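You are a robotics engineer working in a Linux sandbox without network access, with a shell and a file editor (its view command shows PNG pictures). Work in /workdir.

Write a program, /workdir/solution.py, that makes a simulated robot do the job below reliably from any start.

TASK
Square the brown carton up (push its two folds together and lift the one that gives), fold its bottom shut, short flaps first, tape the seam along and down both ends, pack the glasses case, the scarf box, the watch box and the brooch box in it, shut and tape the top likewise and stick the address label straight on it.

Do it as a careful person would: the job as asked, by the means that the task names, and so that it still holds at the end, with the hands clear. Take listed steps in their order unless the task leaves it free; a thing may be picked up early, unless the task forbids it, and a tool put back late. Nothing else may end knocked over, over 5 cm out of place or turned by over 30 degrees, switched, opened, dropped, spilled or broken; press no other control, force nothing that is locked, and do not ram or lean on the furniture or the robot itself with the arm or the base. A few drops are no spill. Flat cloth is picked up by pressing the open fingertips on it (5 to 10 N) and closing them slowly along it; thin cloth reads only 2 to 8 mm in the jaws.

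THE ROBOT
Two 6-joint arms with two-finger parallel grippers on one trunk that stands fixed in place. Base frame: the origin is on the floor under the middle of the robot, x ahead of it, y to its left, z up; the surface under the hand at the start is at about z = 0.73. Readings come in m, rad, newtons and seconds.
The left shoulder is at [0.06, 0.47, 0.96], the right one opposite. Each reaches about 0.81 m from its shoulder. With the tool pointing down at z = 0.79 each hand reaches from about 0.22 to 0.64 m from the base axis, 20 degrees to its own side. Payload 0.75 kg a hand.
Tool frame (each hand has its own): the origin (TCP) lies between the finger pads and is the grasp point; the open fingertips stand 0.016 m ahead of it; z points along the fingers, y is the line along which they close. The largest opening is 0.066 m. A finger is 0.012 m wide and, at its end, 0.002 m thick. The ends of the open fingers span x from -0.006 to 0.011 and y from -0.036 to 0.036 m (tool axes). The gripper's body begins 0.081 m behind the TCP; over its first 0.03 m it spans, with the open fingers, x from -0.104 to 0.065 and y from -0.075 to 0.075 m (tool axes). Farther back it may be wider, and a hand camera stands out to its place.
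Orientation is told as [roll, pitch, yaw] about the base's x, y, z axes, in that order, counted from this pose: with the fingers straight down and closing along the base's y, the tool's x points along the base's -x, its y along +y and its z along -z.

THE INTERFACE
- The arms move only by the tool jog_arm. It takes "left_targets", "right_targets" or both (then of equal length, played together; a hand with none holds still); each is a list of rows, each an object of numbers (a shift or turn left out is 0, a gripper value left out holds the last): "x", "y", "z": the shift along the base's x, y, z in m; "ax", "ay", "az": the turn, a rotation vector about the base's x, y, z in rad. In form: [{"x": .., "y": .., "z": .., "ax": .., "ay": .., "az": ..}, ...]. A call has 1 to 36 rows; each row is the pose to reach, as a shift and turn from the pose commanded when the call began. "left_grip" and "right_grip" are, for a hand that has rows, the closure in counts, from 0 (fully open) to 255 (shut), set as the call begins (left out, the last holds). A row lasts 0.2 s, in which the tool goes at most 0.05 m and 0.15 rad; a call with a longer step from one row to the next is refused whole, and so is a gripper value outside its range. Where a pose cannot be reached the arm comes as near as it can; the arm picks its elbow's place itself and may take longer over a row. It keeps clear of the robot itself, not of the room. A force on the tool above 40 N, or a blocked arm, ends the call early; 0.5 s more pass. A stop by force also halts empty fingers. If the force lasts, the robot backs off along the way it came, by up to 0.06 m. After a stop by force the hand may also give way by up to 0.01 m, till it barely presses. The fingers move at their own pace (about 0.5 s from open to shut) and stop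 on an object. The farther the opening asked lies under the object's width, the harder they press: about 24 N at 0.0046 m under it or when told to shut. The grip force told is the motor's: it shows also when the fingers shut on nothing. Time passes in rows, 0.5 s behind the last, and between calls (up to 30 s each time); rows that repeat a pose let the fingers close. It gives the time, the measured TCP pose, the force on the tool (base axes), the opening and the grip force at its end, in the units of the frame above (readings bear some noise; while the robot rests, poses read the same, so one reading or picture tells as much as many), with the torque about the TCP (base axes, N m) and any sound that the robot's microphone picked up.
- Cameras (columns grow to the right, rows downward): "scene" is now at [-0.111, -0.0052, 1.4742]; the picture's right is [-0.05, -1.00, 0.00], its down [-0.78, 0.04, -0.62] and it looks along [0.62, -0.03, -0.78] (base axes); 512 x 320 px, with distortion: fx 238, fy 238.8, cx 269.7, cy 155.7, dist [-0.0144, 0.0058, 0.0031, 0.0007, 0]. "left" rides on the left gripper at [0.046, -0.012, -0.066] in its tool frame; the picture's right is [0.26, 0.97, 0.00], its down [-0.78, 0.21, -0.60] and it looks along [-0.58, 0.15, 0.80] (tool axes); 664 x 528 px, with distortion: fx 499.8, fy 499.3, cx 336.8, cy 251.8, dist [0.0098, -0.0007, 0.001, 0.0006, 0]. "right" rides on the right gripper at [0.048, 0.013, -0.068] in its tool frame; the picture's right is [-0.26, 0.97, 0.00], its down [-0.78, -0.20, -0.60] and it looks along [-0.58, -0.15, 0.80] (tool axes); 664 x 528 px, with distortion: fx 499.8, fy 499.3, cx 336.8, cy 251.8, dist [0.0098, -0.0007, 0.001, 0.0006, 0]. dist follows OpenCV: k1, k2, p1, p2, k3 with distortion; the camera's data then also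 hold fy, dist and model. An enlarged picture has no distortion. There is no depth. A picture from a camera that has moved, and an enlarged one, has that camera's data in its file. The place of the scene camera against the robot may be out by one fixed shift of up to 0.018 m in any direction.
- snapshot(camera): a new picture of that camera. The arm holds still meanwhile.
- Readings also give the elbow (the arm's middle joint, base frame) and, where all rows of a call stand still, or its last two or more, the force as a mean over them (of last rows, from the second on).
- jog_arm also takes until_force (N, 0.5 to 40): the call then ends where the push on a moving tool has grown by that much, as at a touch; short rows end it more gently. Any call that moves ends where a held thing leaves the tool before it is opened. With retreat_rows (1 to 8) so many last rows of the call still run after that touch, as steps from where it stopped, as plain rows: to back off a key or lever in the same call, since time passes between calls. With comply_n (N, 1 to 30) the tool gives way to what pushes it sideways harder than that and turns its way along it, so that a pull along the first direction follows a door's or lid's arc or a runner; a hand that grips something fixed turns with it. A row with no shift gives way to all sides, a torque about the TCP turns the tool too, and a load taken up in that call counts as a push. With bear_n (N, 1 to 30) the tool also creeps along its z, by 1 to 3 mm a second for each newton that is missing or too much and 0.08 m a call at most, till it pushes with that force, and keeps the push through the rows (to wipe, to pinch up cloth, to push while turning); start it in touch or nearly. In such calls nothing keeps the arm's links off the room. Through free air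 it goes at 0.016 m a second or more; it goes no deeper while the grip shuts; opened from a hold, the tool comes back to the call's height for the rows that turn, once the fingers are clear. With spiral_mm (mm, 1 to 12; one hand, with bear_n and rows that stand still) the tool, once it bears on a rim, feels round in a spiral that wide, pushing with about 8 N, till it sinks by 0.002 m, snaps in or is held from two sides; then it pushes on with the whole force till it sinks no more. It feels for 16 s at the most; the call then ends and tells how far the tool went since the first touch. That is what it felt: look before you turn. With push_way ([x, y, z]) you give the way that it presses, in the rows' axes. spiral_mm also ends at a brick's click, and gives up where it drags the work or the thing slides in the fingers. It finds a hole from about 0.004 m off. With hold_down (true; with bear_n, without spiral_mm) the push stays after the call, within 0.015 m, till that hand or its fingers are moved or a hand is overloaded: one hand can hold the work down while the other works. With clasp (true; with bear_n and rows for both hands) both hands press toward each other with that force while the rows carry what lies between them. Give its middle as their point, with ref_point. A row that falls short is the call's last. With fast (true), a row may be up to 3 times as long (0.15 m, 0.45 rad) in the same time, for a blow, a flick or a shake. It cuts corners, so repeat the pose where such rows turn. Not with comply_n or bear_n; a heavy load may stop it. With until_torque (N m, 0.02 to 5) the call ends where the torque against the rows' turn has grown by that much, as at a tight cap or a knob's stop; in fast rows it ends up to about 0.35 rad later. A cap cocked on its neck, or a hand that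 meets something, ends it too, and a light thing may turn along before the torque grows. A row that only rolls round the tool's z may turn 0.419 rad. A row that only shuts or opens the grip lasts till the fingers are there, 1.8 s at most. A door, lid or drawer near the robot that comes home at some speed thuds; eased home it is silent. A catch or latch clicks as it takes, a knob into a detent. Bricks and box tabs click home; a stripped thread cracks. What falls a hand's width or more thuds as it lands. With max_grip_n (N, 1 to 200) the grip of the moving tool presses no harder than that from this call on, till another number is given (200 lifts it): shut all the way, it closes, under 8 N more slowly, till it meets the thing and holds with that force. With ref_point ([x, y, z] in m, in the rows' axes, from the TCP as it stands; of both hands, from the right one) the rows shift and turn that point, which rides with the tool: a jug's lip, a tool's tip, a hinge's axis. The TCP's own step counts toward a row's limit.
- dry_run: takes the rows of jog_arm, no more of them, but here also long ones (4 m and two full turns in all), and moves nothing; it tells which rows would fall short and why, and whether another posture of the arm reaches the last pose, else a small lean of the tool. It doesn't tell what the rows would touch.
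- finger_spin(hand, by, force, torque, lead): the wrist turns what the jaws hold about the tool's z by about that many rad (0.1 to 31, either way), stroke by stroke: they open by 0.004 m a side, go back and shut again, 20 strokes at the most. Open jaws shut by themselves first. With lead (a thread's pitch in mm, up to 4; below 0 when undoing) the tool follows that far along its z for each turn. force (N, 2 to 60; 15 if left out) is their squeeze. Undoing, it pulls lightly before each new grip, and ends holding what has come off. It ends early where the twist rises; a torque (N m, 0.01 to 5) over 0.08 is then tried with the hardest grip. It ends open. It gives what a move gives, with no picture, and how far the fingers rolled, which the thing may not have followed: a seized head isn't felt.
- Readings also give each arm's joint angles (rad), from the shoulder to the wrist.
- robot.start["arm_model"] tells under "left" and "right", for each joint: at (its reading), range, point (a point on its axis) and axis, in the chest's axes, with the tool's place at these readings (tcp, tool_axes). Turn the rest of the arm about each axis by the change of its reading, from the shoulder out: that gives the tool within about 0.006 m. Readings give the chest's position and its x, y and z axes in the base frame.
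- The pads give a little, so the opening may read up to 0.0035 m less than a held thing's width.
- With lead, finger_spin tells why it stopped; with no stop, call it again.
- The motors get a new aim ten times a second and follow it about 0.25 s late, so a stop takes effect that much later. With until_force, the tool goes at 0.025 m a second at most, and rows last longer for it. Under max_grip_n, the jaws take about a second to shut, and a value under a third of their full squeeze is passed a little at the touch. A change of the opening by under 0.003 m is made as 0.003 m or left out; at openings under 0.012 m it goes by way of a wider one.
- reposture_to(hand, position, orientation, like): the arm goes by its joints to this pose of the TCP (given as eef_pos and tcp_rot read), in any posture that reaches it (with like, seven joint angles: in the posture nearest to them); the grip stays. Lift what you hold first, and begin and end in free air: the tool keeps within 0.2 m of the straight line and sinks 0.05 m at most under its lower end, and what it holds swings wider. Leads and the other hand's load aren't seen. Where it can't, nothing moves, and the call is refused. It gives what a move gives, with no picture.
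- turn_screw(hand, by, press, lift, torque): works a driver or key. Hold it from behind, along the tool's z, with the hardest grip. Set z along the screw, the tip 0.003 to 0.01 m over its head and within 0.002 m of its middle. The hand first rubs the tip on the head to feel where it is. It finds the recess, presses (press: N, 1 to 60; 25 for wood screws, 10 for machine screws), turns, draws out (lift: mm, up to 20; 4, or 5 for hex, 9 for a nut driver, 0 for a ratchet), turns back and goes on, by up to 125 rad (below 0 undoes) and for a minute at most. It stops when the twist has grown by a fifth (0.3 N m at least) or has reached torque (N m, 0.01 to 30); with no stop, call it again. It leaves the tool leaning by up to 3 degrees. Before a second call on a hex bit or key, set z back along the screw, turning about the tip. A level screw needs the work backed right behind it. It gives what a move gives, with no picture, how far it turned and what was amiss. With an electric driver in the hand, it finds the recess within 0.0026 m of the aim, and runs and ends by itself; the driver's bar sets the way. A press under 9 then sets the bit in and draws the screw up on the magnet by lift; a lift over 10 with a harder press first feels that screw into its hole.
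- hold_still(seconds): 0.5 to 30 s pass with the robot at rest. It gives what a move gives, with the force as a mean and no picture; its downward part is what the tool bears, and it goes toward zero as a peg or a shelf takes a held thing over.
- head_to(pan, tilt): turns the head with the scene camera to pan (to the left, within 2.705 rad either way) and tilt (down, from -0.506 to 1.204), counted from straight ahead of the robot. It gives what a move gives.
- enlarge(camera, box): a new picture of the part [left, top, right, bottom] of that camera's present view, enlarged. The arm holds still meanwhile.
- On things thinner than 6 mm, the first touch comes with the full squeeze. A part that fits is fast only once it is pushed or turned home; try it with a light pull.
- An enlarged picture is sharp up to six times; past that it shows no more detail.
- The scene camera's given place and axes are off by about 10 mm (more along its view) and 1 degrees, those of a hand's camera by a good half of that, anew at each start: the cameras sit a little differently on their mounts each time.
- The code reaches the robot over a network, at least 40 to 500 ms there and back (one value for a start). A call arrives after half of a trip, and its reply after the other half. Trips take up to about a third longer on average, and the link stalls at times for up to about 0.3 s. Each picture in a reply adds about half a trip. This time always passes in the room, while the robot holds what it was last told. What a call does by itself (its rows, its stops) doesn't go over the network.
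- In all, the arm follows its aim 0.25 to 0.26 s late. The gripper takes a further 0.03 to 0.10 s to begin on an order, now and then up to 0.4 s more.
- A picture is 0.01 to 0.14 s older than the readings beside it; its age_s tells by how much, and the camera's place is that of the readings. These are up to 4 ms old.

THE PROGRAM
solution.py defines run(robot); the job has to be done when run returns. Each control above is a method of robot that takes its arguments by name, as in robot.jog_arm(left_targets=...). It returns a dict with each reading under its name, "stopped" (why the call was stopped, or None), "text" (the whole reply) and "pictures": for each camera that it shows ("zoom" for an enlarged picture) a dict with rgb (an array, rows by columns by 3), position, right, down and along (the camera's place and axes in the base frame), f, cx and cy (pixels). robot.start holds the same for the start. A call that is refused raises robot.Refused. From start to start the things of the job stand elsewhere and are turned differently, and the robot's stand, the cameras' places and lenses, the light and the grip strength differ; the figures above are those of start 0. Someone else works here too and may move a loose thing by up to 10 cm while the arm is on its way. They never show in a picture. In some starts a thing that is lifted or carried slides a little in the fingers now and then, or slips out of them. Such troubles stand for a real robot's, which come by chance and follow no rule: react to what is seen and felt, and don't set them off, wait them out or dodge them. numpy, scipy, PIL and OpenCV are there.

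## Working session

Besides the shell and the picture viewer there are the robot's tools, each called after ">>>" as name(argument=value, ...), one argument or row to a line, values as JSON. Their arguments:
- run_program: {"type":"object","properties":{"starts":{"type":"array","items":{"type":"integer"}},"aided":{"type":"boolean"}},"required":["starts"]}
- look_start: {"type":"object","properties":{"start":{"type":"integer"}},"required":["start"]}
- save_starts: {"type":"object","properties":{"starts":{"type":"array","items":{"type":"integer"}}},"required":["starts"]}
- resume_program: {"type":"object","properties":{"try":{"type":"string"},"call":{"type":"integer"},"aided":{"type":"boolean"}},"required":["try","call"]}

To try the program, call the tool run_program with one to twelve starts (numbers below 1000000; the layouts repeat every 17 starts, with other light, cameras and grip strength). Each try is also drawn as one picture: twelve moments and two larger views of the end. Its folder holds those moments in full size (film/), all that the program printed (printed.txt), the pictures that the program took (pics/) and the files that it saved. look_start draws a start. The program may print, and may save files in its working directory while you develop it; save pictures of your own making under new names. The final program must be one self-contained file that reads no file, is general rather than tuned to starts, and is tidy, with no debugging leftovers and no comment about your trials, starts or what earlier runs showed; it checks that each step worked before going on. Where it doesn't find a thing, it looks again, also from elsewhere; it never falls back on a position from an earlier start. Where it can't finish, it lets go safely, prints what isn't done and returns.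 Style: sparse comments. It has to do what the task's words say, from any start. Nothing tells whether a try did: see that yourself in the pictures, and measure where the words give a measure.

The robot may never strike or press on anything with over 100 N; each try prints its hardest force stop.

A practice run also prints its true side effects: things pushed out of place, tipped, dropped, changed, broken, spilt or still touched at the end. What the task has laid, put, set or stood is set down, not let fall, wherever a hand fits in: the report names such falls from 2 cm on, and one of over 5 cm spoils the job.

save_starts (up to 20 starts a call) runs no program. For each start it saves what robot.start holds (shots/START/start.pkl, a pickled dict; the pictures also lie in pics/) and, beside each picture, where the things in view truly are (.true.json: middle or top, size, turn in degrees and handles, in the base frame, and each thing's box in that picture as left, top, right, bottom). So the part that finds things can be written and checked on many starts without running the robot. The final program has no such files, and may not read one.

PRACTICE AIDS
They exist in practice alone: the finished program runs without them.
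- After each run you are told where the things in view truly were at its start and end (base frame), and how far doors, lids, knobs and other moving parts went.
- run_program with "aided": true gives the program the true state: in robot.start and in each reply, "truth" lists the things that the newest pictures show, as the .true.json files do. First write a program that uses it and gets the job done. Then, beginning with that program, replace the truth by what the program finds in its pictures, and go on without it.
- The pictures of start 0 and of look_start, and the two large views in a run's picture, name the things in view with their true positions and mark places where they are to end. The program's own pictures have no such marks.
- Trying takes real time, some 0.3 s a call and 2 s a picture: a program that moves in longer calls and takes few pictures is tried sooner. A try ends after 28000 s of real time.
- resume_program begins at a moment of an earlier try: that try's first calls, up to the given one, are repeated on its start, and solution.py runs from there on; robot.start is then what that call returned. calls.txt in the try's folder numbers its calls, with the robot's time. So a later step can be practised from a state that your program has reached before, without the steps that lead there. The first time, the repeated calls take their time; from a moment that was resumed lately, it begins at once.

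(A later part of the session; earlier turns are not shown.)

>>> run_program(
  starts=[144,145,146,147,148,149,150,151,152,153,154,155],
)

```text
start 144: the program ran to its end; ended at 1230 s after 696 calls; force stops 0; side effects: none; picture: runs/149_start144/film.png
truly, at the start (base frame, m): brown carton middle [0.487, -0.145, 0.732], turned -90.0 degrees; glasses case middle [0.451, 0.083, 0.748], turned 80.0 degrees; brown carton inside top [0.442, -0.145, 0.818], turned -90.0 degrees; scarf box middle [0.565, 0.132, 0.745], turned 87.0 degrees; watch box middle [0.367, 0.055, 0.75], turned -88.0 degrees; brooch box middle [0.34, 0.246, 0.744], turned -116.0 degrees; address label middle [0.65, 0.115, 0.805], turned -90.0 degrees; brown carton front bottom flap middle [0.393, -0.145, 0.732], turned to 0.0 degrees (shut 90.0, open 0.0); brown carton left bottom flap middle [0.397, -0.11, 0.739], turned to 0.0 degrees (shut 90.0, open 0.0); brown carton back bottom flap middle [0.393, -0.315, 0.742], turned to 0.0 degrees (shut 90.0, open 0.0); brown carton left wall middle [0.487, -0.11, 0.739], turned to 2.0 degrees (shut 90.0, open 0.0); brown carton back wall middle [0.487, -0.315, 0.742], turned to 178.0 degrees (shut 90.0, open 0.0); brown carton left top flap middle [0.577, -0.11, 0.739], turned to 0.0 degrees (shut 90.0, open 0.0); brown carton front top flap middle [0.581, -0.145, 0.732], turned to 0.0 degrees (shut 90.0, open 0.0); brown carton back top flap middle [0.581, -0.315, 0.742], turned to 0.0 degrees (shut 90.0, open 0.0); phone bridge middle [0.567, 0.295, 0.747], turned -90.0 degrees
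truly, at the end (base frame, m): brown carton middle [0.392, -0.235, 0.782], turned 153.0 degrees; scarf box middle [0.376, -0.176, 0.752], turned 153.0 degrees; address label middle [0.45, -0.12, 0.835], turned -116.0 degrees; battery pack middle [0.392, 0.49, 0.753], turned -86.0 degrees; purple turntable middle [0.382, 0.655, 0.739], turned -90.0 degrees; red tape gun middle [0.506, -0.569, 0.759], turned 8.0 degrees; side rail middle [0.567, 0.512, 0.747], turned -90.0 degrees; side rail middle [0.567, 0.462, 0.747], turned -90.0 degrees; light bar middle [0.567, 0.411, 0.752], turned 0.0 degrees; bar rest middle [0.567, 0.4, 0.736], turned -90.0 degrees; light bar middle [0.567, 0.359, 0.752], turned 0.0 degrees; phone bridge middle [0.567, 0.295, 0.747], turned -90.0 degrees; orange t-shirt middle [0.59, -0.809, 0.76], its own corners (two of the hem, then the upper outer ends) [[0.603, -0.843, 0.737], [0.607, -0.816, 0.731], [0.675, -0.751, 0.731], [0.489, -0.837, 0.731]], the middle of its top edge [0.572, -0.765, 0.732], 21% lying open
truly, parts that move: brown carton front bottom flap turns from 90 (shut) to 0 (open) degrees: 0 at the start, -0.8 to 90.3 on the way, 90 at the end; brown carton left bottom flap turns from 90 (shut) to 0 (open) degrees: 0 at the start, 0 to 148.1 on the way, 89.7 at the end; brown carton back bottom flap turns from 90 (shut) to 0 (open) degrees: 0 at the start, 0 to 90.3 on the way, 90 at the end; brown carton left wall turns from 90 (shut) to 0 (open) degrees: 2 at the start, 2 to 135 on the way, 88 at the end; brown carton back wall turns from 90 (shut) to 0 (open) degrees: 178 at the start, 45 to 178 on the way, 92 at the end; brown carton left top flap turns from 90 (shut) to 0 (open) degrees: 0 at the start, -1.4 to 126.2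 on the way, 90 at the end; brown carton front top flap turns from 90 (shut) to 0 (open) degrees: 0 at the start, -82.6 to 90.3 on the way, 90.1 at the end; brown carton back top flap turns from 90 (shut) to 0 (open) degrees: 0 at the start, -84.7 to 90.3 on the way, 90.3 at the end
Packing on: stopped in row 5 (right hand): the held thing left the tool; the commanded pose is now the measured one
Packing on: stopped in row 6 (right hand): the held thing left the tool; the commanded pose is now the measured one
The carton is packed, taped and labelled.

start 145: the program ran to its end; ended at 2201 s after 1128 calls; force stops 0; side effects: none; picture: runs/149_start145/film.png
truly, at the start (base frame, m): brown carton middle [0.421, -0.106, 0.732], turned -63.0 degrees; glasses case middle [0.422, 0.194, 0.748], turned -94.0 degrees; brown carton inside top [0.381, -0.126, 0.818], turned -63.0 degrees; scarf box middle [0.526, 0.178, 0.745], turned 94.0 degrees; watch box middle [0.317, 0.079, 0.75], turned 25.0 degrees; brooch box middle [0.319, 0.221, 0.744], turned -66.0 degrees; address label middle [0.616, 0.109, 0.805], turned -83.0 degrees; brown carton front bottom flap middle [0.338, -0.148, 0.732], turned to 0.0 degrees (shut 90.0, open 0.0); brown carton left bottom flap middle [0.325, -0.115, 0.739], turned to 0.0 degrees (shut 90.0, open 0.0); brown carton back bottom flap middle [0.414, -0.3, 0.742], turned to 0.0 degrees (shut 90.0, open 0.0); brown carton left wall middle [0.405, -0.074, 0.739], turned to 2.0 degrees (shut 90.0, open 0.0); brown carton back wall middle [0.498, -0.257, 0.742], turned to 178.0 degrees (shut 90.0, open 0.0); brown carton front top flap middle [0.505, -0.063, 0.732], turned to 0.0 degrees (shut 90.0,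 open 0.0); brown carton left top flap middle [0.486, -0.034, 0.739], turned to 0.0 degrees (shut 90.0, open 0.0); phone bridge middle [0.517, 0.345, 0.747], turned -90.0 degrees; brown carton back top flap middle [0.582, -0.215, 0.742], turned to 0.0 degrees (shut 90.0, open 0.0)
truly, at the end (base frame, m): brown carton middle [0.393, -0.249, 0.782], turned 155.0 degrees; brown carton inside top [0.43, -0.17, 0.738], turned 155.0 degrees; scarf box middle [0.384, -0.185, 0.752], turned -24.0 degrees; address label middle [0.447, -0.127, 0.835], turned -114.0 degrees; battery pack middle [0.342, 0.54, 0.753], turned -86.0 degrees; side rail middle [0.517, 0.512, 0.747], turned -90.0 degrees; light bar middle [0.517, 0.461, 0.752], turned 0.0 degrees; side rail middle [0.517, 0.562, 0.747], turned -90.0 degrees; light bar middle [0.517, 0.409, 0.752], turned 0.0 degrees; bar rest middle [0.517, 0.45, 0.736], turned -90.0 degrees; purple turntable middle [0.332, 0.705, 0.739], turned -90.0 degrees; orange t-shirt middle [0.54, -0.759, 0.76], its own corners (two of the hem, then the upper outer ends) [[0.553, -0.793, 0.737], [0.557, -0.766, 0.731], [0.625, -0.701, 0.731], [0.439, -0.787, 0.731]], the middle of its top edge [0.522, -0.715, 0.732], 21% lying open; phone bridge middle [0.517, 0.345, 0.747], turned -90.0 degrees; red tape gun middle [0.515, -0.476, 0.759], turned 19.0 degrees
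truly, parts that move: brown carton front bottom flap turns from 90 (shut) to 0 (open) degrees: 0 at the start, -1.5 to 90.3 on the way, 90 at the end; brown carton left bottom flap turns from 90 (shut) to 0 (open) degrees: 0 at the start, 0 to 147.2 on the way, 89.7 at the end; brown carton back bottom flap turns from 90 (shut) to 0 (open) degrees: 0 at the start, -1.5 to 90.3 on the way, 90 at the end; brown carton left wall turns from 90 (shut) to 0 (open) degrees: 2 at the start, 2 to 135 on the way, 88.6 at the end; brown carton back wall turns from 90 (shut) to 0 (open) degrees: 178 at the start, 45 to 178 on the way, 91.4 at the end; brown carton front top flap turns from 90 (shut) to 0 (open) degrees: 0 at the start, -85.5 to 90.3 on the way, 89.4 at the end; brown carton left top flap turns from 90 (shut) to 0 (open) degrees: 0 at the start, 0 to 126.2 on the way, 90 at the end; brown carton back top flap turns from 90 (shut) to 0 (open) degrees: 0 at the start, -84.1 to 90.3 on the way, 90.2 at the end
The carton is packed, taped and labelled.

start 146: the program ran to its end; ended at 1201 s after 626 calls; force stops 0; side effects: none; picture: runs/149_start146/film.png
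truly, at the start (base frame, m): brown carton middle [0.474, -0.123, 0.732], turned -88.0 degrees; glasses case middle [0.405, 0.118, 0.748], turned -89.0 degrees; brown carton inside top [0.43, -0.125, 0.818], turned -88.0 degrees; scarf box middle [0.506, 0.125, 0.745], turned -87.0 degrees; watch box middle [0.312, 0.147, 0.75], turned -97.0 degrees; brooch box middle [0.47, 0.269, 0.744], turned 126.0 degrees; address label middle [0.632, 0.178, 0.805], turned -73.0 degrees; brown carton left bottom flap middle [0.383, -0.091, 0.739], turned to 0.0 degrees (shut 90.0, open 0.0); brown carton front bottom flap middle [0.381, -0.126, 0.732], turned to 0.0 degrees (shut 90.0, open 0.0); phone bridge middle [0.517, 0.345, 0.747], turned -90.0 degrees; brown carton back bottom flap middle [0.386, -0.296, 0.742], turned to 0.0 degrees (shut 90.0, open 0.0); brown carton left wall middle [0.473, -0.088, 0.739], turned to 2.0 degrees (shut 90.0, open 0.0); brown carton back wall middle [0.48, -0.293, 0.742], turned to 178.0 degrees (shut 90.0, open 0.0); light bar middle [0.517, 0.409, 0.752], turned 0.0 degrees; label feeder middle [0.657, 0.186, 0.767], turned -73.0 degrees; brown carton left top flap middle [0.563, -0.085, 0.739], turned to 0.0 degrees (shut 90.0, open 0.0)
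truly, at the end (base frame, m): brown carton middle [0.392, -0.235, 0.782], turned 155.0 degrees; brooch box middle [0.518, -0.158, 0.751], turned -114.0 degrees; address label middle [0.444, -0.117, 0.835], turned -115.0 degrees; battery pack middle [0.342, 0.54, 0.753], turned -86.0 degrees; side rail middle [0.517, 0.512, 0.747], turned -90.0 degrees; light bar middle [0.517, 0.461, 0.752], turned 0.0 degrees; side rail middle [0.517, 0.562, 0.747], turned -90.0 degrees; purple turntable middle [0.332, 0.705, 0.739], turned -90.0 degrees; light bar middle [0.517, 0.409, 0.752], turned 0.0 degrees; bar rest middle [0.517, 0.45, 0.736], turned -90.0 degrees; red tape gun middle [0.489, -0.506, 0.759], turned 14.0 degrees; orange t-shirt middle [0.54, -0.759, 0.76], its own corners (two of the hem, then the upper outer ends) [[0.553, -0.793, 0.737], [0.557, -0.766, 0.731], [0.625, -0.701, 0.731], [0.439, -0.787, 0.731]], the middle of its top edge [0.522, -0.715, 0.732], 21% lying open; phone bridge middle [0.517, 0.345, 0.747], turned -90.0 degrees
truly, parts that move: brown carton left bottom flap turns from 90 (shut) to 0 (open) degrees: 0 at the start, 0 to 147.9 on the way, 89.7 at the end; brown carton front bottom flap turns from 90 (shut) to 0 (open) degrees: 0 at the start, -1.4 to 90.3 on the way, 90 at the end; brown carton back bottom flap turns from 90 (shut) to 0 (open) degrees: 0 at the start, -1.5 to 90.3 on the way, 90 at the end; brown carton left wall turns from 90 (shut) to 0 (open) degrees: 2 at the start, 2 to 135 on the way, 88.1 at the end; brown carton back wall turns from 90 (shut) to 0 (open) degrees: 178 at the start, 45 to 178 on the way, 91.9 at the end; brown carton left top flap turns from 90 (shut) to 0 (open) degrees: 0 at the start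, 0 to 126.2 on the way, 90 at the end; brown carton right bottom flap turns from 90 (shut) to 0 (open) degrees: -0 at the start, -0 to 148.6 on the way, 89.7 at the end; brown carton front top flap turns from 90 (shut) to 0 (open) degrees: 0 at the start, -83.1 to 90.3 on the way, 90 at the end
The carton is packed, taped and labelled.

start 147: the program ran to its end; ended at 1166 s after 664 calls; force stops 0; side effects: none; picture: runs/149_start147/film.png
truly, at the start (base frame, m): brown carton middle [0.487, -0.145, 0.732], turned -90.0 degrees; glasses case middle [0.448, 0.16, 0.748], turned 99.0 degrees; brown carton inside top [0.442, -0.145, 0.818], turned -90.0 degrees; scarf box middle [0.549, 0.12, 0.745], turned -71.0 degrees; watch box middle [0.34, 0.099, 0.75], turned -162.0 degrees; brooch box middle [0.35, 0.181, 0.744], turned 118.0 degrees; address label middle [0.65, 0.115, 0.805], turned -90.0 degrees; brown carton front bottom flap middle [0.393, -0.145, 0.732], turned to 0.0 degrees (shut 90.0, open 0.0); brown carton left bottom flap middle [0.397, -0.11, 0.739], turned to 0.0 degrees (shut 90.0, open 0.0); brown carton back bottom flap middle [0.393, -0.315, 0.742], turned to 0.0 degrees (shut 90.0, open 0.0); brown carton left wall middle [0.487, -0.11, 0.739], turned to 2.0 degrees (shut 90.0, open 0.0); purple turntable middle [0.382, 0.655, 0.739], turned -90.0 degrees; brown carton back wall middle [0.487, -0.315, 0.742], turned to 178.0 degrees (shut 90.0, open 0.0); slotted post middle [0.467, 0.89, 0.817], turned -90.0 degrees; brown carton left top flap middle [0.577, -0.11, 0.739], turned to 0.0 degrees (shut 90.0, open 0.0); brown carton front top flap middle [0.581, -0.145, 0.732], turned to 0.0 degrees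 (shut 90.0, open 0.0)
truly, at the end (base frame, m): brown carton middle [0.396, -0.221, 0.782], turned 156.0 degrees; scarf box middle [0.382, -0.162, 0.752], turned 157.0 degrees; address label middle [0.463, -0.104, 0.835], turned -112.0 degrees; battery pack middle [0.392, 0.49, 0.753], turned -86.0 degrees; purple turntable middle [0.382, 0.655, 0.739], turned -90.0 degrees; red tape gun middle [0.519, -0.553, 0.759], turned 10.0 degrees; side rail middle [0.567, 0.512, 0.747], turned -90.0 degrees; side rail middle [0.567, 0.462, 0.747], turned -90.0 degrees; light bar middle [0.567, 0.411, 0.752], turned 0.0 degrees; bar rest middle [0.567, 0.4, 0.736], turned -90.0 degrees; light bar middle [0.567, 0.359, 0.752], turned 0.0 degrees; orange t-shirt middle [0.59, -0.809, 0.76], its own corners (two of the hem, then the upper outer ends) [[0.603, -0.843, 0.737], [0.607, -0.816, 0.731], [0.675, -0.751, 0.731], [0.489, -0.837, 0.731]], the middle of its top edge [0.572, -0.765, 0.732], 21% lying open; phone bridge middle [0.567, 0.295, 0.747], turned -90.0 degrees
truly, parts that move: brown carton front bottom flap turns from 90 (shut) to 0 (open) degrees: 0 at the start, -1.5 to 90.3 on the way, 90 at the end; brown carton left bottom flap turns from 90 (shut) to 0 (open) degrees: 0 at the start, 0 to 137.9 on the way, 89.7 at the end; brown carton back bottom flap turns from 90 (shut) to 0 (open) degrees: 0 at the start, -1.5 to 90.3 on the way, 90 at the end; brown carton left wall turns from 90 (shut) to 0 (open) degrees: 2 at the start, 2 to 135 on the way, 91.9 at the end; brown carton back wall turns from 90 (shut) to 0 (open) degrees: 178 at the start, 45 to 178 on the way, 88.1 at the end; brown carton left top flap turns from 90 (shut) to 0 (open) degrees: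 0 at the start, -1.4 to 126.2 on the way, 90 at the end; brown carton front top flap turns from 90 (shut) to 0 (open) degrees: 0 at the start, -84.8 to 90.3 on the way, 90.1 at the end; brown carton right bottom flap turns from 90 (shut) to 0 (open) degrees: -0 at the start, -0 to 148 on the way, 89.7 at the end
The carton is packed, taped and labelled.

start 148: the program ran to its end; ended at 1114 s after 664 calls; force stops 0; side effects: none; picture: runs/149_start148/film.png
truly, at the start (base frame, m): brown carton middle [0.526, -0.181, 0.732], turned -92.0 degrees; glasses case middle [0.4, 0.048, 0.748], turned -96.0 degrees; brown carton inside top [0.481, -0.18, 0.818], turned -92.0 degrees; scarf box middle [0.484, 0.027, 0.745], turned -84.0 degrees; watch box middle [0.38, 0.186, 0.75], turned -165.0 degrees; brooch box middle [0.299, 0.089, 0.744], turned -105.0 degrees; address label middle [0.593, 0.072, 0.805], turned -73.0 degrees; brown carton back bottom flap middle [0.426, -0.348, 0.742], turned to 0.0 degrees (shut 90.0, open 0.0); brown carton front bottom flap middle [0.432, -0.178, 0.732], turned to 0.0 degrees (shut 90.0, open 0.0); brown carton left bottom flap middle [0.437, -0.143, 0.739], turned to 0.0 degrees (shut 90.0, open 0.0); brown carton back wall middle [0.519, -0.351, 0.742], turned to 178.0 degrees (shut 90.0, open 0.0); brown carton left wall middle [0.527, -0.146, 0.739], turned to 2.0 degrees (shut 90.0, open 0.0); brown carton back top flap middle [0.613, -0.354, 0.742], turned to 0.0 degrees (shut 90.0, open 0.0); brown carton front top flap middle [0.619, -0.185, 0.732], turned to 0.0 degrees (shut 90.0, open 0.0); brown carton left top flap middle [0.617, -0.149, 0.739], turned to 0.0 degrees (shut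 90.0, open 0.0); phone bridge middle [0.517, 0.245, 0.747], turned -90.0 degrees
truly, at the end (base frame, m): brown carton middle [0.526, -0.181, 0.732], turned -92.0 degrees; glasses case middle [0.4, 0.048, 0.748], turned -96.0 degrees; brown carton inside top [0.481, -0.18, 0.818], turned -92.0 degrees; scarf box middle [0.484, 0.027, 0.745], turned -84.0 degrees; watch box middle [0.38, 0.186, 0.75], turned -165.0 degrees; brooch box middle [0.299, 0.089, 0.744], turned -105.0 degrees; address label middle [0.593, 0.072, 0.805], turned -73.0 degrees; battery pack middle [0.342, 0.44, 0.753], turned -86.0 degrees; purple turntable middle [0.332, 0.605, 0.739], turned -90.0 degrees; red tape gun middle [0.472, -0.598, 0.759], turned 9.0 degrees; side rail middle [0.517, 0.462, 0.747], turned -90.0 degrees; side rail middle [0.517, 0.412, 0.747], turned -90.0 degrees; light bar middle [0.517, 0.361, 0.752], turned 0.0 degrees; bar rest middle [0.517, 0.35, 0.736], turned -90.0 degrees; light bar middle [0.517, 0.309, 0.752], turned 0.0 degrees; brown carton right bottom flap middle [0.428, -0.383, 0.735], turned to -0.0 degrees (shut 90.0, open 0.0)
truly, parts that move: brown carton back bottom flap turns from 90 (shut) to 0 (open) degrees: 0 at the start, 0 to 0 on the way, 0 at the end; brown carton front bottom flap turns from 90 (shut) to 0 (open) degrees: 0 at the start, 0 to 0 on the way, 0 at the end; brown carton left bottom flap turns from 90 (shut) to 0 (open) degrees: 0 at the start, 0 to 0 on the way, 0 at the end; brown carton back wall turns from 90 (shut) to 0 (open) degrees: 178 at the start, 178 to 178 on the way, 178 at the end; brown carton left wall turns from 90 (shut) to 0 (open) degrees: 2 at the start, 2 to 2 on the way, 2 at the end; brown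 carton back top flap turns from 90 (shut) to 0 (open) degrees: 0 at the start, 0 to 0 on the way, 0 at the end; brown carton front top flap turns from 90 (shut) to 0 (open) degrees: 0 at the start, 0 to 0 on the way, 0 at the end; brown carton left top flap turns from 90 (shut) to 0 (open) degrees: 0 at the start, 0 to 0 on the way, 0 at the end
nnot reach [ 0.51 -0.01  0.8 ]
Squaring again: the left hand cannot reach [ 0.51 -0.02  0.8 ]
Squaring again: the left hand cannot reach [ 0.5  -0.    0.77]
Squaring again: the left hand cannot reach [ 0.51 -0.01  0.8 ]
Squaring again: the left hand cannot reach [ 0.51 -0.02  0.8 ]
Squaring again: the left hand cannot reach [ 0.5  -0.    0.77]
Squaring again: the left hand cannot reach [ 0.51 -0.01  0.8 ]
Squaring again: the left hand cannot reach [ 0.51 -0.02  0.8 ]
Squaring again: the left hand cannot reach [ 0.5  -0.    0.77]
Squaring again: the left hand cannot reach [ 0.51 -0.01  0.8 ]
Trouble: the carton does not open
Squaring again: the left hand cannot reach [ 0.51 -0.01  0.8 ]
Squaring again: the left hand cannot reach [ 0.51 -0.01  0.8 ]
Squaring again: the left hand cannot reach [ 0.51 -0.01  0.8 ]
Squaring again: the left hand cannot reach [ 0.51 -0.02  0.8 ]
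Squaring again: the left hand cannot reach [ 0.5  -0.    0.77]
Squaring again: the left hand cannot reach [ 0.51 -0.01  0.8 ]
Squaring again: the left hand cannot reach [ 0.51 -0.02  0.8 ]
Squaring again: the left hand cannot reach [ 0.5  -0.    0.77]
Squaring again: the left hand cannot reach [ 0.51 -0.01  0.8 ]
Squaring again: the left hand cannot reach [ 0.51 -0.02  0.8 ]
Squaring again: the left hand cannot reach [ 0.5  -0.    0.77]
Squaring again: the left hand cannot reach [ 0.51 -0.01  0.8 ]
Trouble: the carton does not open
Squaring again: the left hand cannot reach [ 0.51 -0.01  0.8 ]
Squaring again: the left hand cannot reach [ 0.51 -0.01  0.8 ]
Squaring again: the left hand cannot reach [ 0.51 -0.01  0.8 ]
Squaring again: the left hand cannot reach [ 0.51 -0.02  0.8 ]
Squaring again: the left hand cannot reach [ 0.5  -0.    0.77]
Squaring again: the left hand cannot reach [ 0.51 -0.01  0.8 ]
Squaring again: the left hand cannot reach [ 0.51 -0.02  0.8 ]
Squaring again: the left hand cannot reach [ 0.5  -0.    0.77]
Squaring again: the left hand cannot reach [ 0.51 -0.01  0.8 ]
Squaring again: the left hand cannot reach [ 0.51 -0.02  0.8 ]
Squaring again: the left hand cannot reach [ 0.5  -0.    0.77]
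Squaring again: the left hand cannot reach [ 0.51 -0.01  0.8 ]
Trouble: the carton does not open
Not done: square the carton up; stand it on its top; fold the bottom's short flaps; turn it for taping; shut and tape the bottom; turn it upright; spread the top's long flaps; pack the four things; turn it for taping; fold the top's short flaps; shut and tape the top; stick the label on

start 149: the program ran to its end; ended at 1222 s after 662 calls; force stops 0; side effects: none; picture: runs/149_start149/film.png
truly, at the start (base frame, m): brown carton middle [0.479, -0.192, 0.732], turned -76.0 degrees; glasses case middle [0.482, 0.044, 0.748], turned -85.0 degrees; brown carton inside top [0.436, -0.203, 0.818], turned -76.0 degrees; scarf box middle [0.558, 0.075, 0.745], turned -90.0 degrees; watch box middle [0.37, 0.037, 0.75], turned 113.0 degrees; brooch box middle [0.414, 0.268, 0.744], turned 5.0 degrees; address label middle [0.659, 0.137, 0.805], turned -87.0 degrees; brown carton left bottom flap middle [0.383, -0.18, 0.739], turned to 0.0 degrees (shut 90.0, open 0.0); brown carton front bottom flap middle [0.388, -0.215, 0.732], turned to 0.0 degrees (shut 90.0, open 0.0); brown carton left wall middle [0.47, -0.158, 0.739], turned to 2.0 degrees (shut 90.0, open 0.0); brown carton back bottom flap middle [0.43, -0.38, 0.742], turned to 0.0 degrees (shut 90.0, open 0.0); brown carton left top flap middle [0.557, -0.136, 0.739], turned to 0.0 degrees (shut 90.0, open 0.0); brown carton front top flap middle [0.57, -0.169, 0.732], turned to 0.0 degrees (shut 90.0, open 0.0); brown carton back wall middle [0.521, -0.356, 0.742], turned to 178.0 degrees (shut 90.0, open 0.0); brown carton back top flap middle [0.612, -0.333, 0.742], turned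 to 0.0 degrees (shut 90.0, open 0.0); phone bridge middle [0.567, 0.295, 0.747], turned -90.0 degrees
truly, at the end (base frame, m): brown carton middle [0.384, -0.24, 0.782], turned 154.0 degrees; brown carton inside top [0.423, -0.162, 0.738], turned 154.0 degrees; scarf box middle [0.368, -0.181, 0.752], turned 154.0 degrees; address label middle [0.442, -0.125, 0.835], turned -116.0 degrees; battery pack middle [0.392, 0.49, 0.753], turned -86.0 degrees; purple turntable middle [0.382, 0.655, 0.739], turned -90.0 degrees; red tape gun middle [0.511, -0.579, 0.759], turned 9.0 degrees; side rail middle [0.567, 0.512, 0.747], turned -90.0 degrees; side rail middle [0.567, 0.462, 0.747], turned -90.0 degrees; light bar middle [0.567, 0.411, 0.752], turned 0.0 degrees; bar rest middle [0.567, 0.4, 0.736], turned -90.0 degrees; light bar middle [0.567, 0.359, 0.752], turned 0.0 degrees; phone bridge middle [0.567, 0.295, 0.747], turned -90.0 degrees; orange t-shirt middle [0.59, -0.809, 0.76], its own corners (two of the hem, then the upper outer ends) [[0.603, -0.843, 0.737], [0.607, -0.816, 0.731], [0.675, -0.751, 0.731], [0.489, -0.837, 0.731]], the middle of its top edge [0.572, -0.765, 0.732], 21% lying open
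truly, parts that move: brown carton left bottom flap turns from 90 (shut) to 0 (open) degrees: 0 at the start, 0 to 146.5 on the way, 89.7 at the end; brown carton front bottom flap turns from 90 (shut) to 0 (open) degrees: 0 at the start, -1.7 to 90.5 on the way, 90 at the end; brown carton left wall turns from 90 (shut) to 0 (open) degrees: 2 at the start, 2 to 135 on the way, 88.8 at the end; brown carton back bottom flap turns from 90 (shut) to 0 (open) degrees: 0 at the start, 0 to 90.4 on the way, 90 at the end; brown carton left top flap turns from 90 (shut) to 0 (open) degrees: 0 at the start, -1.4 to 126.1 on the way, 90 at the end; brown carton front top flap turns from 90 (shut) to 0 (open) degrees: 0 at the start, -82.4 to 90.3 on the way, 90.1 at the end; brown carton back wall turns from 90 (shut) to 0 (open) degrees: 178 at the start, 45 to 178 on the way, 91.2 at the end; brown carton back top flap turns from 90 (shut) to 0 (open) degrees: 0 at the start, -84.1 to 90.3 on the way, 90.2 at the end
The carton is packed, taped and labelled.

start 150: the program ran to its end; ended at 536 s after 301 calls; force stops 1, the hardest at 40 N; side effects: none; picture: runs/149_start150/film.png
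truly, at the start (base frame, m): brown carton middle [0.446, -0.088, 0.732], turned -91.0 degrees; glasses case middle [0.403, 0.155, 0.748], turned -89.0 degrees; brown carton inside top [0.402, -0.088, 0.818], turned -91.0 degrees; scarf box middle [0.5, 0.125, 0.745], turned -100.0 degrees; watch box middle [0.315, 0.108, 0.75], turned 19.0 degrees; brooch box middle [0.373, 0.299, 0.744], turned 133.0 degrees; address label middle [0.637, 0.143, 0.805], turned -112.0 degrees; brown carton left bottom flap middle [0.357, -0.052, 0.739], turned to 0.0 degrees (shut 90.0, open 0.0); brown carton front bottom flap middle [0.353, -0.087, 0.732], turned to 0.0 degrees (shut 90.0, open 0.0); brown carton left wall middle [0.447, -0.053, 0.739], turned to 2.0 degrees (shut 90.0, open 0.0); brown carton back bottom flap middle [0.349, -0.256, 0.742], turned to 0.0 degrees (shut 90.0, open 0.0); brown carton back wall middle [0.443, -0.258, 0.742], turned to 178.0 degrees (shut 90.0, open 0.0); phone bridge middle [0.517, 0.345, 0.747], turned -90.0 degrees; brown carton left top flap middle [0.537, -0.055, 0.739], turned to 0.0 degrees (shut 90.0, open 0.0); brown carton front top flap middle [0.54, -0.09, 0.732], turned to 0.0 degrees (shut 90.0, open 0.0); light bar middle [0.517, 0.409, 0.752], turned 0.0 degrees
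truly, at the end (base frame, m): brown carton middle [0.383, -0.246, 0.866], turned -22.0 degrees; glasses case middle [0.403, 0.155, 0.748], turned -89.0 degrees; brown carton inside top [0.416, -0.166, 0.911], turned -22.0 degrees; scarf box middle [0.5, 0.125, 0.745], turned -100.0 degrees; watch box middle [0.315, 0.108, 0.75], turned 19.0 degrees; brooch box middle [0.373, 0.299, 0.744], turned 133.0 degrees; address label middle [0.637, 0.143, 0.805], turned -112.0 degrees; battery pack middle [0.342, 0.54, 0.753], turned -86.0 degrees; side rail middle [0.517, 0.512, 0.747], turned -90.0 degrees; light bar middle [0.517, 0.461, 0.752], turned 0.0 degrees; side rail middle [0.517, 0.562, 0.747], turned -90.0 degrees; light bar middle [0.517, 0.409, 0.752], turned 0.0 degrees; bar rest middle [0.517, 0.45, 0.736], turned -90.0 degrees; phone bridge middle [0.517, 0.345, 0.747], turned -90.0 degrees; orange t-shirt middle [0.54, -0.759, 0.76], its own corners (two of the hem, then the upper outer ends) [[0.554, -0.793, 0.737], [0.557, -0.766, 0.731], [0.625, -0.701, 0.731], [0.439, -0.787, 0.731]], the middle of its top edge [0.522, -0.715, 0.732], 21% lying open; red tape gun middle [0.604, -0.471, 0.779], turned -31.0 degrees
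truly, parts that move: brown carton left bottom flap turns from 90 (shut) to 0 (open) degrees: 0 at the start, 0 to 145 on the way, 90 at the end; brown carton front bottom flap turns from 90 (shut) to 0 (open) degrees: 0 at the start, -1.3 to 90.3 on the way, 90.1 at the end; brown carton left wall turns from 90 (shut) to 0 (open) degrees: 2 at the start, 2 to 135 on the way, 87.8 at the end; brown carton back bottom flap turns from 90 (shut) to 0 (open) degrees: 0 at the start, 0 to 90.3 on the way, 90.3 at the end; brown carton back wall turns from 90 (shut) to 0 (open) degrees: 178 at the start, 45 to 178 on the way, 92.2 at the end; brown carton left top flap turns from 90 (shut) to 0 (open) degrees: 0 at the start, 0 to 0 on the way, 0 at the end; brown carton front top flap turns from 90 (shut) to 0 (open) degrees: 0 at the start, 0 to 2.4 on the way, 1.8 at the end; brown carton right bottom flap turns from 90 (shut) to 0 (open) degrees: -0 at the start, -0 to 146.5 on the way, 90 at the end
Trouble: stopped in row 14 (right hand): the held thing left the tool; the commanded pose is now the measured one
Taking the tape gun again: stopped in row 4 (right hand): the force on the tool passed its limit at 40 N (the readings are from after the stop); the commanded pose is now the measured one
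Trouble: the tape gun is not seen as it should be
Trouble: the tape gun is not seen as it should be
Not done: shut and tape the bottom; turn it upright; spread the top's long flaps; pack the four things; turn it for taping; fold the top's short flaps; shut and tape the top; stick the label on

start 151: the program ran to its end; ended at 1161 s after 632 calls; force stops 0; side effects: none; picture: runs/149_start151/film.png
truly, at the start (base frame, m): brown carton middle [0.487, -0.145, 0.732], turned -90.0 degrees; glasses case middle [0.453, 0.105, 0.748], turned -89.0 degrees; brown carton inside top [0.442, -0.145, 0.818], turned -90.0 degrees; scarf box middle [0.55, 0.125, 0.745], turned 77.0 degrees; watch box middle [0.379, 0.24, 0.75], turned 13.0 degrees; brooch box middle [0.364, 0.044, 0.744], turned -54.0 degrees; address label middle [0.65, 0.115, 0.805], turned -90.0 degrees; brown carton left bottom flap middle [0.397, -0.11, 0.739], turned to 0.0 degrees (shut 90.0, open 0.0); brown carton front bottom flap middle [0.393, -0.145, 0.732], turned to 0.0 degrees (shut 90.0, open 0.0); phone bridge middle [0.567, 0.295, 0.747], turned -90.0 degrees; brown carton back bottom flap middle [0.393, -0.315, 0.742], turned to 0.0 degrees (shut 90.0, open 0.0); brown carton left wall middle [0.487, -0.11, 0.739], turned to 2.0 degrees (shut 90.0, open 0.0); light bar middle [0.567, 0.359, 0.752], turned 0.0 degrees; label feeder middle [0.676, 0.115, 0.767], turned -90.0 degrees; brown carton back wall middle [0.487, -0.315, 0.742], turned to 178.0 degrees (shut 90.0, open 0.0); bar rest middle [0.567, 0.4, 0.736], turned -90.0 degrees
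truly, at the end (base frame, m): brown carton middle [0.394, -0.236, 0.782], turned 156.0 degrees; brown carton inside top [0.429, -0.156, 0.738], turned 156.0 degrees; scarf box middle [0.379, -0.177, 0.752], turned 158.0 degrees; address label middle [0.453, -0.121, 0.835], turned -113.0 degrees; battery pack middle [0.392, 0.49, 0.753], turned -86.0 degrees; purple turntable middle [0.382, 0.655, 0.739], turned -90.0 degrees; red tape gun middle [0.516, -0.57, 0.759], turned 11.0 degrees; side rail middle [0.567, 0.512, 0.747], turned -90.0 degrees; side rail middle [0.567, 0.462, 0.747], turned -90.0 degrees; light bar middle [0.567, 0.411, 0.752], turned 0.0 degrees; bar rest middle [0.567, 0.4, 0.736], turned -90.0 degrees; light bar middle [0.567, 0.359, 0.752], turned 0.0 degrees; orange t-shirt middle [0.59, -0.809, 0.76], its own corners (two of the hem, then the upper outer ends) [[0.603, -0.843, 0.737], [0.607, -0.816, 0.731], [0.675, -0.751, 0.731], [0.489, -0.837, 0.731]], the middle of its top edge [0.572, -0.765, 0.732], 21% lying open; phone bridge middle [0.567, 0.295, 0.747], turned -90.0 degrees
truly, parts that move: brown carton left bottom flap turns from 90 (shut) to 0 (open) degrees: 0 at the start, 0 to 148.3 on the way, 89.7 at the end; brown carton front bottom flap turns from 90 (shut) to 0 (open) degrees: 0 at the start, -2.1 to 90.5 on the way, 90 at the end; brown carton back bottom flap turns from 90 (shut) to 0 (open) degrees: 0 at the start, 0 to 90.5 on the way, 90 at the end; brown carton left wall turns from 90 (shut) to 0 (open) degrees: 2 at the start, 2 to 135 on the way, 89.4 at the end; brown carton back wall turns from 90 (shut) to 0 (open) degrees: 178 at the start, 45 to 178 on the way, 90.6 at the end; brown carton right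 bottom flap turns from 90 (shut) to 0 (open) degrees: -0 at the start, -0 to 148.4 on the way, 89.9 at the end; brown carton left top flap turns from 90 (shut) to 0 (open) degrees: 0 at the start, -1.4 to 126.1 on the way, 90 at the end; brown carton front top flap turns from 90 (shut) to 0 (open) degrees: 0 at the start, -84 to 90.3 on the way, 90 at the end
The carton is packed, taped and labelled.

start 152: the program ran to its end; ended at 1110 s after 634 calls; force stops 0; side effects: none; picture: runs/149_start152/film.png
truly, at the start (base frame, m): brown carton middle [0.487, -0.145, 0.732], turned -90.0 degrees; glasses case middle [0.426, 0.251, 0.748], turned -81.0 degrees; brown carton inside top [0.442, -0.145, 0.818], turned -90.0 degrees; scarf box middle [0.557, 0.106, 0.745], turned 91.0 degrees; watch box middle [0.367, 0.055, 0.75], turned -88.0 degrees; brooch box middle [0.339, 0.245, 0.744], turned 41.0 degrees; address label middle [0.65, 0.115, 0.805], turned -90.0 degrees; brown carton front bottom flap middle [0.393, -0.145, 0.732], turned to 0.0 degrees (shut 90.0, open 0.0); brown carton left bottom flap middle [0.397, -0.11, 0.739], turned to 0.0 degrees (shut 90.0, open 0.0); brown carton left wall middle [0.487, -0.11, 0.739], turned to 2.0 degrees (shut 90.0, open 0.0); brown carton back bottom flap middle [0.393, -0.315, 0.742], turned to 0.0 degrees (shut 90.0, open 0.0); brown carton back wall middle [0.487, -0.315, 0.742], turned to 178.0 degrees (shut 90.0, open 0.0); brown carton left top flap middle [0.577, -0.11, 0.739], turned to 0.0 degrees (shut 90.0, open 0.0); brown carton front top flap middle [0.581, -0.145, 0.732], turned to 0.0 degrees (shut 90.0, open 0.0); brown carton back top flap middle [0.581,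 -0.315, 0.742], turned to 0.0 degrees (shut 90.0, open 0.0); phone bridge middle [0.567, 0.295, 0.747], turned -90.0 degrees
truly, at the end (base frame, m): brown carton middle [0.396, -0.227, 0.782], turned 155.0 degrees; brown carton inside top [0.432, -0.148, 0.738], turned 155.0 degrees; scarf box middle [0.38, -0.166, 0.752], turned -23.0 degrees; address label middle [0.451, -0.11, 0.835], turned -113.0 degrees; battery pack middle [0.392, 0.49, 0.753], turned -86.0 degrees; purple turntable middle [0.382, 0.655, 0.739], turned -90.0 degrees; red tape gun middle [0.507, -0.566, 0.759], turned 10.0 degrees; side rail middle [0.567, 0.512, 0.747], turned -90.0 degrees; side rail middle [0.567, 0.462, 0.747], turned -90.0 degrees; light bar middle [0.567, 0.411, 0.752], turned 0.0 degrees; bar rest middle [0.567, 0.4, 0.736], turned -90.0 degrees; light bar middle [0.567, 0.359, 0.752], turned 0.0 degrees; orange t-shirt middle [0.59, -0.809, 0.76], its own corners (two of the hem, then the upper outer ends) [[0.603, -0.843, 0.737], [0.607, -0.816, 0.731], [0.675, -0.751, 0.731], [0.489, -0.837, 0.731]], the middle of its top edge [0.572, -0.765, 0.732], 21% lying open; phone bridge middle [0.567, 0.295, 0.747], turned -90.0 degrees
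truly, parts that move: brown carton front bottom flap turns from 90 (shut) to 0 (open) degrees: 0 at the start, -1.6 to 90.4 on the way, 90 at the end; brown carton left bottom flap turns from 90 (shut) to 0 (open) degrees: 0 at the start, 0 to 147.5 on the way, 89.7 at the end; brown carton left wall turns from 90 (shut) to 0 (open) degrees: 2 at the start, 2 to 135 on the way, 89.1 at the end; brown carton back bottom flap turns from 90 (shut) to 0 (open) degrees: 0 at the start, 0 to 90.4 on the way, 90 at the end; brown carton back wall turns from 90 (shut) to 0 (open) degrees: 178 at the start, 45 to 178 on the way, 90.9 at the end; brown carton left top flap turns from 90 (shut) to 0 (open) degrees: 0 at the start, 0 to 126.2 on the way, 90 at the end; brown carton front top flap turns from 90 (shut) to 0 (open) degrees: 0 at the start, -82.9 to 90.3 on the way, 90.1 at the end; brown carton back top flap turns from 90 (shut) to 0 (open) degrees: 0 at the start, -81.1 to 90.3 on the way, 90.2 at the end
The carton is packed, taped and labelled.

start 153: the program ran to its end; ended at 1291 s after 693 calls; force stops 0; side effects: none; picture: runs/149_start153/film.png
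truly, at the start (base frame, m): brown carton middle [0.343, -0.168, 0.732], turned -78.0 degrees; glasses case middle [0.329, 0.08, 0.748], turned -64.0 degrees; brown carton inside top [0.299, -0.177, 0.818], turned -78.0 degrees; scarf box middle [0.525, -0.018, 0.745], turned -105.0 degrees; watch box middle [0.261, 0.271, 0.75], turned 138.0 degrees; brooch box middle [0.442, 0.182, 0.744], turned 65.0 degrees; address label middle [0.556, 0.182, 0.805], turned -104.0 degrees; brown carton left wall middle [0.336, -0.134, 0.739], turned to 2.0 degrees (shut 90.0, open 0.0); brown carton left top flap middle [0.424, -0.115, 0.739], turned to 0.0 degrees (shut 90.0, open 0.0); brown carton front top flap middle [0.435, -0.149, 0.732], turned to 0.0 degrees (shut 90.0, open 0.0); brown carton left bottom flap middle [0.248, -0.152, 0.739], turned to 0.0 degrees (shut 90.0, open 0.0); brown carton front bottom flap middle [0.251, -0.187, 0.732], turned to 0.0 degrees (shut 90.0, open 0.0); brown carton back wall middle [0.378, -0.334, 0.742], turned to 178.0 degrees (shut 90.0, open 0.0); brown carton back top flap middle [0.47, -0.315, 0.742], turned to 0.0 degrees (shut 90.0, open 0.0); brown carton back bottom flap middle [0.286, -0.354, 0.742], turned to 0.0 degrees (shut 90.0, open 0.0); label feeder middle [0.581, 0.176, 0.767], turned -104.0 degrees
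truly, at the end (base frame, m): brown carton middle [0.375, -0.251, 0.866], turned -17.0 degrees; glasses case middle [0.326, 0.089, 0.748], turned -65.0 degrees; brown carton inside top [0.401, -0.168, 0.911], turned -17.0 degrees; scarf box middle [0.531, -0.018, 0.745], turned -100.0 degrees; watch box middle [0.261, 0.271, 0.75], turned 138.0 degrees; brooch box middle [0.442, 0.182, 0.744], turned 65.0 degrees; address label middle [0.556, 0.182, 0.805], turned -104.0 degrees; battery pack middle [0.292, 0.49, 0.753], turned -86.0 degrees; side rail middle [0.467, 0.512, 0.747], turned -90.0 degrees; side rail middle [0.467, 0.462, 0.747], turned -90.0 degrees; purple turntable middle [0.282, 0.655, 0.739], turned -90.0 degrees; light bar middle [0.467, 0.411, 0.752], turned 0.0 degrees; bar rest middle [0.467, 0.4, 0.736], turned -90.0 degrees; light bar middle [0.467, 0.359, 0.752], turned 0.0 degrees; orange t-shirt middle [0.49, -0.809, 0.76], its own corners (two of the hem, then the upper outer ends) [[0.503, -0.843, 0.737], [0.507, -0.816, 0.731], [0.575, -0.751, 0.731], [0.389, -0.837, 0.731]], the middle of its top edge [0.472, -0.765, 0.732], 21% lying open; red tape gun middle [0.495, -0.5, 0.759], turned 14.0 degrees
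truly, parts that move: brown carton left wall turns from 90 (shut) to 0 (open) degrees: 2 at the start, 2 to 135 on the way, 88 at the end; brown carton left top flap turns from 90 (shut) to 0 (open) degrees: 0 at the start, 0 to 0 on the way, 0 at the end; brown carton front top flap turns from 90 (shut) to 0 (open) degrees: 0 at the start, 0 to 3.4 on the way, 1.2 at the end; brown carton left bottom flap turns from 90 (shut) to 0 (open) degrees: 0 at the start, 0 to 148 on the way, 90 at the end; brown carton front bottom flap turns from 90 (shut) to 0 (open) degrees: 0 at the start, -1.1 to 90.3 on the way, 89.2 at the end; brown carton back wall turns from 90 (shut) to 0 (open) degrees: 178 at the start, 45 to 178 on the way, 92 at the end; brown carton back top flap turns from 90 (shut) to 0 (open) degrees: 0 at the start, -1.6 to 0.9 on the way, -0.3 at the end; brown carton back bottom flap turns from 90 (shut) to 0 (open) degrees: 0 at the start, -1.4 to 90.3 on the way, 90.2 at the end
Trouble: stopped in row 13 (right hand): the held thing left the tool; the commanded pose is now the measured one
Trouble: the roller does not come to bear on the carton
Trouble: the roller does not come to bear on the carton
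Not done: shut and tape the bottom; turn it upright; spread the top's long flaps; pack the four things; turn it for taping; fold the top's short flaps; shut and tape the top; stick the label on

start 154: the program ran to its end; ended at 1092 s after 619 calls; force stops 0; side effects: none; picture: runs/149_start154/film.png
truly, at the start (base frame, m): brown carton middle [0.437, -0.145, 0.732], turned -90.0 degrees; glasses case middle [0.403, 0.105, 0.748], turned -89.0 degrees; brown carton inside top [0.392, -0.145, 0.818], turned -90.0 degrees; scarf box middle [0.487, 0.105, 0.745], turned -92.0 degrees; watch box middle [0.303, 0.233, 0.75], turned -132.0 degrees; brooch box middle [0.282, 0.145, 0.744], turned -100.0 degrees; address label middle [0.6, 0.115, 0.805], turned -90.0 degrees; brown carton left bottom flap middle [0.347, -0.11, 0.739], turned to 0.0 degrees (shut 90.0, open 0.0); brown carton front bottom flap middle [0.343, -0.145, 0.732], turned to 0.0 degrees (shut 90.0, open 0.0); brown carton left wall middle [0.437, -0.11, 0.739], turned to 2.0 degrees (shut 90.0, open 0.0); brown carton back bottom flap middle [0.343, -0.315, 0.742], turned to 0.0 degrees (shut 90.0, open 0.0); brown carton left top flap middle [0.527, -0.11, 0.739], turned to 0.0 degrees (shut 90.0, open 0.0); brown carton back wall middle [0.437, -0.315, 0.742], turned to 178.0 degrees (shut 90.0, open 0.0); brown carton front top flap middle [0.531, -0.145, 0.732], turned to 0.0 degrees (shut 90.0, open 0.0); phone bridge middle [0.517, 0.295, 0.747], turned -90.0 degrees; label feeder middle [0.626, 0.115, 0.767], turned -90.0 degrees
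truly, at the end (base frame, m): brown carton middle [0.39, -0.236, 0.782], turned 153.0 degrees; brown carton inside top [0.43, -0.159, 0.738], turned 153.0 degrees; scarf box middle [0.377, -0.173, 0.752], turned -27.0 degrees; address label middle [0.445, -0.122, 0.835], turned -117.0 degrees; battery pack middle [0.342, 0.49, 0.753], turned -86.0 degrees; purple turntable middle [0.332, 0.655, 0.739], turned -90.0 degrees; red tape gun middle [0.464, -0.558, 0.759], turned 8.0 degrees; side rail middle [0.517, 0.512, 0.747], turned -90.0 degrees; side rail middle [0.517, 0.462, 0.747], turned -90.0 degrees; light bar middle [0.517, 0.411, 0.752], turned 0.0 degrees; bar rest middle [0.517, 0.4, 0.736], turned -90.0 degrees; light bar middle [0.517, 0.359, 0.752], turned 0.0 degrees; orange t-shirt middle [0.54, -0.809, 0.76], its own corners (two of the hem, then the upper outer ends) [[0.553, -0.843, 0.737], [0.557, -0.816, 0.731], [0.625, -0.751, 0.731], [0.439, -0.837, 0.731]], the middle of its top edge [0.522, -0.765, 0.732], 21% lying open; phone bridge middle [0.517, 0.295, 0.747], turned -90.0 degrees
truly, parts that move: brown carton left bottom flap turns from 90 (shut) to 0 (open) degrees: 0 at the start, 0 to 145 on the way, 89.7 at the end; brown carton front bottom flap turns from 90 (shut) to 0 (open) degrees: 0 at the start, -0.9 to 90.3 on the way, 90 at the end; brown carton left wall turns from 90 (shut) to 0 (open) degrees: 2 at the start, 2 to 135 on the way, 88.1 at the end; brown carton back bottom flap turns from 90 (shut) to 0 (open) degrees: 0 at the start, 0 to 90.3 on the way, 90 at the end; brown carton left top flap turns from 90 (shut) to 0 (open) degrees: 0 at the start, 0 to 126.1 on the way, 90 at the end; brown carton back wall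 turns from 90 (shut) to 0 (open) degrees: 178 at the start, 45 to 178 on the way, 91.9 at the end; brown carton front top flap turns from 90 (shut) to 0 (open) degrees: 0 at the start, -83.3 to 90.3 on the way, 90.1 at the end; brown carton right bottom flap turns from 90 (shut) to 0 (open) degrees: -0 at the start, -0 to 148.3 on the way, 89.7 at the end
The carton is packed, taped and labelled.

start 155: the program ran to its end; ended at 1276 s after 699 calls; force stops 0; side effects: none; picture: runs/149_start155/film.png
truly, at the start (base frame, m): brown carton middle [0.438, -0.085, 0.732], turned -83.0 degrees; glasses case middle [0.473, 0.186, 0.748], turned -87.0 degrees; brown carton inside top [0.393, -0.09, 0.818], turned -83.0 degrees; scarf box middle [0.594, 0.141, 0.745], turned 84.0 degrees; watch box middle [0.358, 0.124, 0.75], turned -149.0 degrees; brooch box middle [0.435, 0.317, 0.744], turned -166.0 degrees; address label middle [0.686, 0.183, 0.805], turned -101.0 degrees; purple turntable middle [0.382, 0.705, 0.739], turned -90.0 degrees; brown carton left bottom flap middle [0.344, -0.061, 0.739], turned to 0.0 degrees (shut 90.0, open 0.0); brown carton front bottom flap middle [0.344, -0.096, 0.732], turned to 0.0 degrees (shut 90.0, open 0.0); slotted post middle [0.467, 0.94, 0.817], turned -90.0 degrees; brown carton back bottom flap middle [0.364, -0.265, 0.742], turned to 0.0 degrees (shut 90.0, open 0.0); brown carton left wall middle [0.433, -0.05, 0.739], turned to 2.0 degrees (shut 90.0, open 0.0); battery pack middle [0.392, 0.54, 0.753], turned -86.0 degrees; brown carton back wall middle [0.458, -0.254, 0.742], turned to 178.0 degrees (shut 90.0, open 0.0); slotted post middle [0.527, 0.94, 0.817], turned -90.0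 degrees
truly, at the end (base frame, m): brown carton middle [0.385, -0.238, 0.782], turned 151.0 degrees; brown carton inside top [0.427, -0.162, 0.738], turned 151.0 degrees; scarf box middle [0.373, -0.18, 0.752], turned 151.0 degrees; address label middle [0.448, -0.128, 0.835], turned -120.0 degrees; battery pack middle [0.392, 0.54, 0.753], turned -86.0 degrees; purple turntable middle [0.382, 0.705, 0.739], turned -90.0 degrees; side rail middle [0.567, 0.512, 0.747], turned -90.0 degrees; light bar middle [0.567, 0.461, 0.752], turned 0.0 degrees; side rail middle [0.567, 0.562, 0.747], turned -90.0 degrees; light bar middle [0.567, 0.409, 0.752], turned 0.0 degrees; bar rest middle [0.567, 0.45, 0.736], turned -90.0 degrees; phone bridge middle [0.567, 0.345, 0.747], turned -90.0 degrees; orange t-shirt middle [0.59, -0.759, 0.76], its own corners (two of the hem, then the upper outer ends) [[0.603, -0.793, 0.737], [0.607, -0.766, 0.731], [0.675, -0.701, 0.731], [0.489, -0.787, 0.731]], the middle of its top edge [0.572, -0.715, 0.732], 21% lying open; red tape gun middle [0.541, -0.445, 0.759], turned 22.0 degrees
truly, parts that move: brown carton left bottom flap turns from 90 (shut) to 0 (open) degrees: 0 at the start, 0 to 147.9 on the way, 89.7 at the end; brown carton front bottom flap turns from 90 (shut) to 0 (open) degrees: 0 at the start, -0.8 to 90.3 on the way, 90 at the end; brown carton back bottom flap turns from 90 (shut) to 0 (open) degrees: 0 at the start, 0 to 90.3 on the way, 90 at the end; brown carton left wall turns from 90 (shut) to 0 (open) degrees: 2 at the start, 2 to 135 on the way, 88 at the end; brown carton back wall turns from 90 (shut) to 0 (open) degrees: 178 at the start, 45 to 178 on the way, 92 at the end; brown carton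 left top flap turns from 90 (shut) to 0 (open) degrees: 0 at the start, -1.4 to 126.2 on the way, 90 at the end; brown carton front top flap turns from 90 (shut) to 0 (open) degrees: 0 at the start, -86 to 90.3 on the way, 90 at the end; brown carton right bottom flap turns from 90 (shut) to 0 (open) degrees: -0 at the start, -0 to 148.3 on the way, 89.7 at the end
Packing on: stopped in row 7 (left hand): the held thing left the tool; the commanded pose is now the measured one
The carton is packed, taped and labelled.
```

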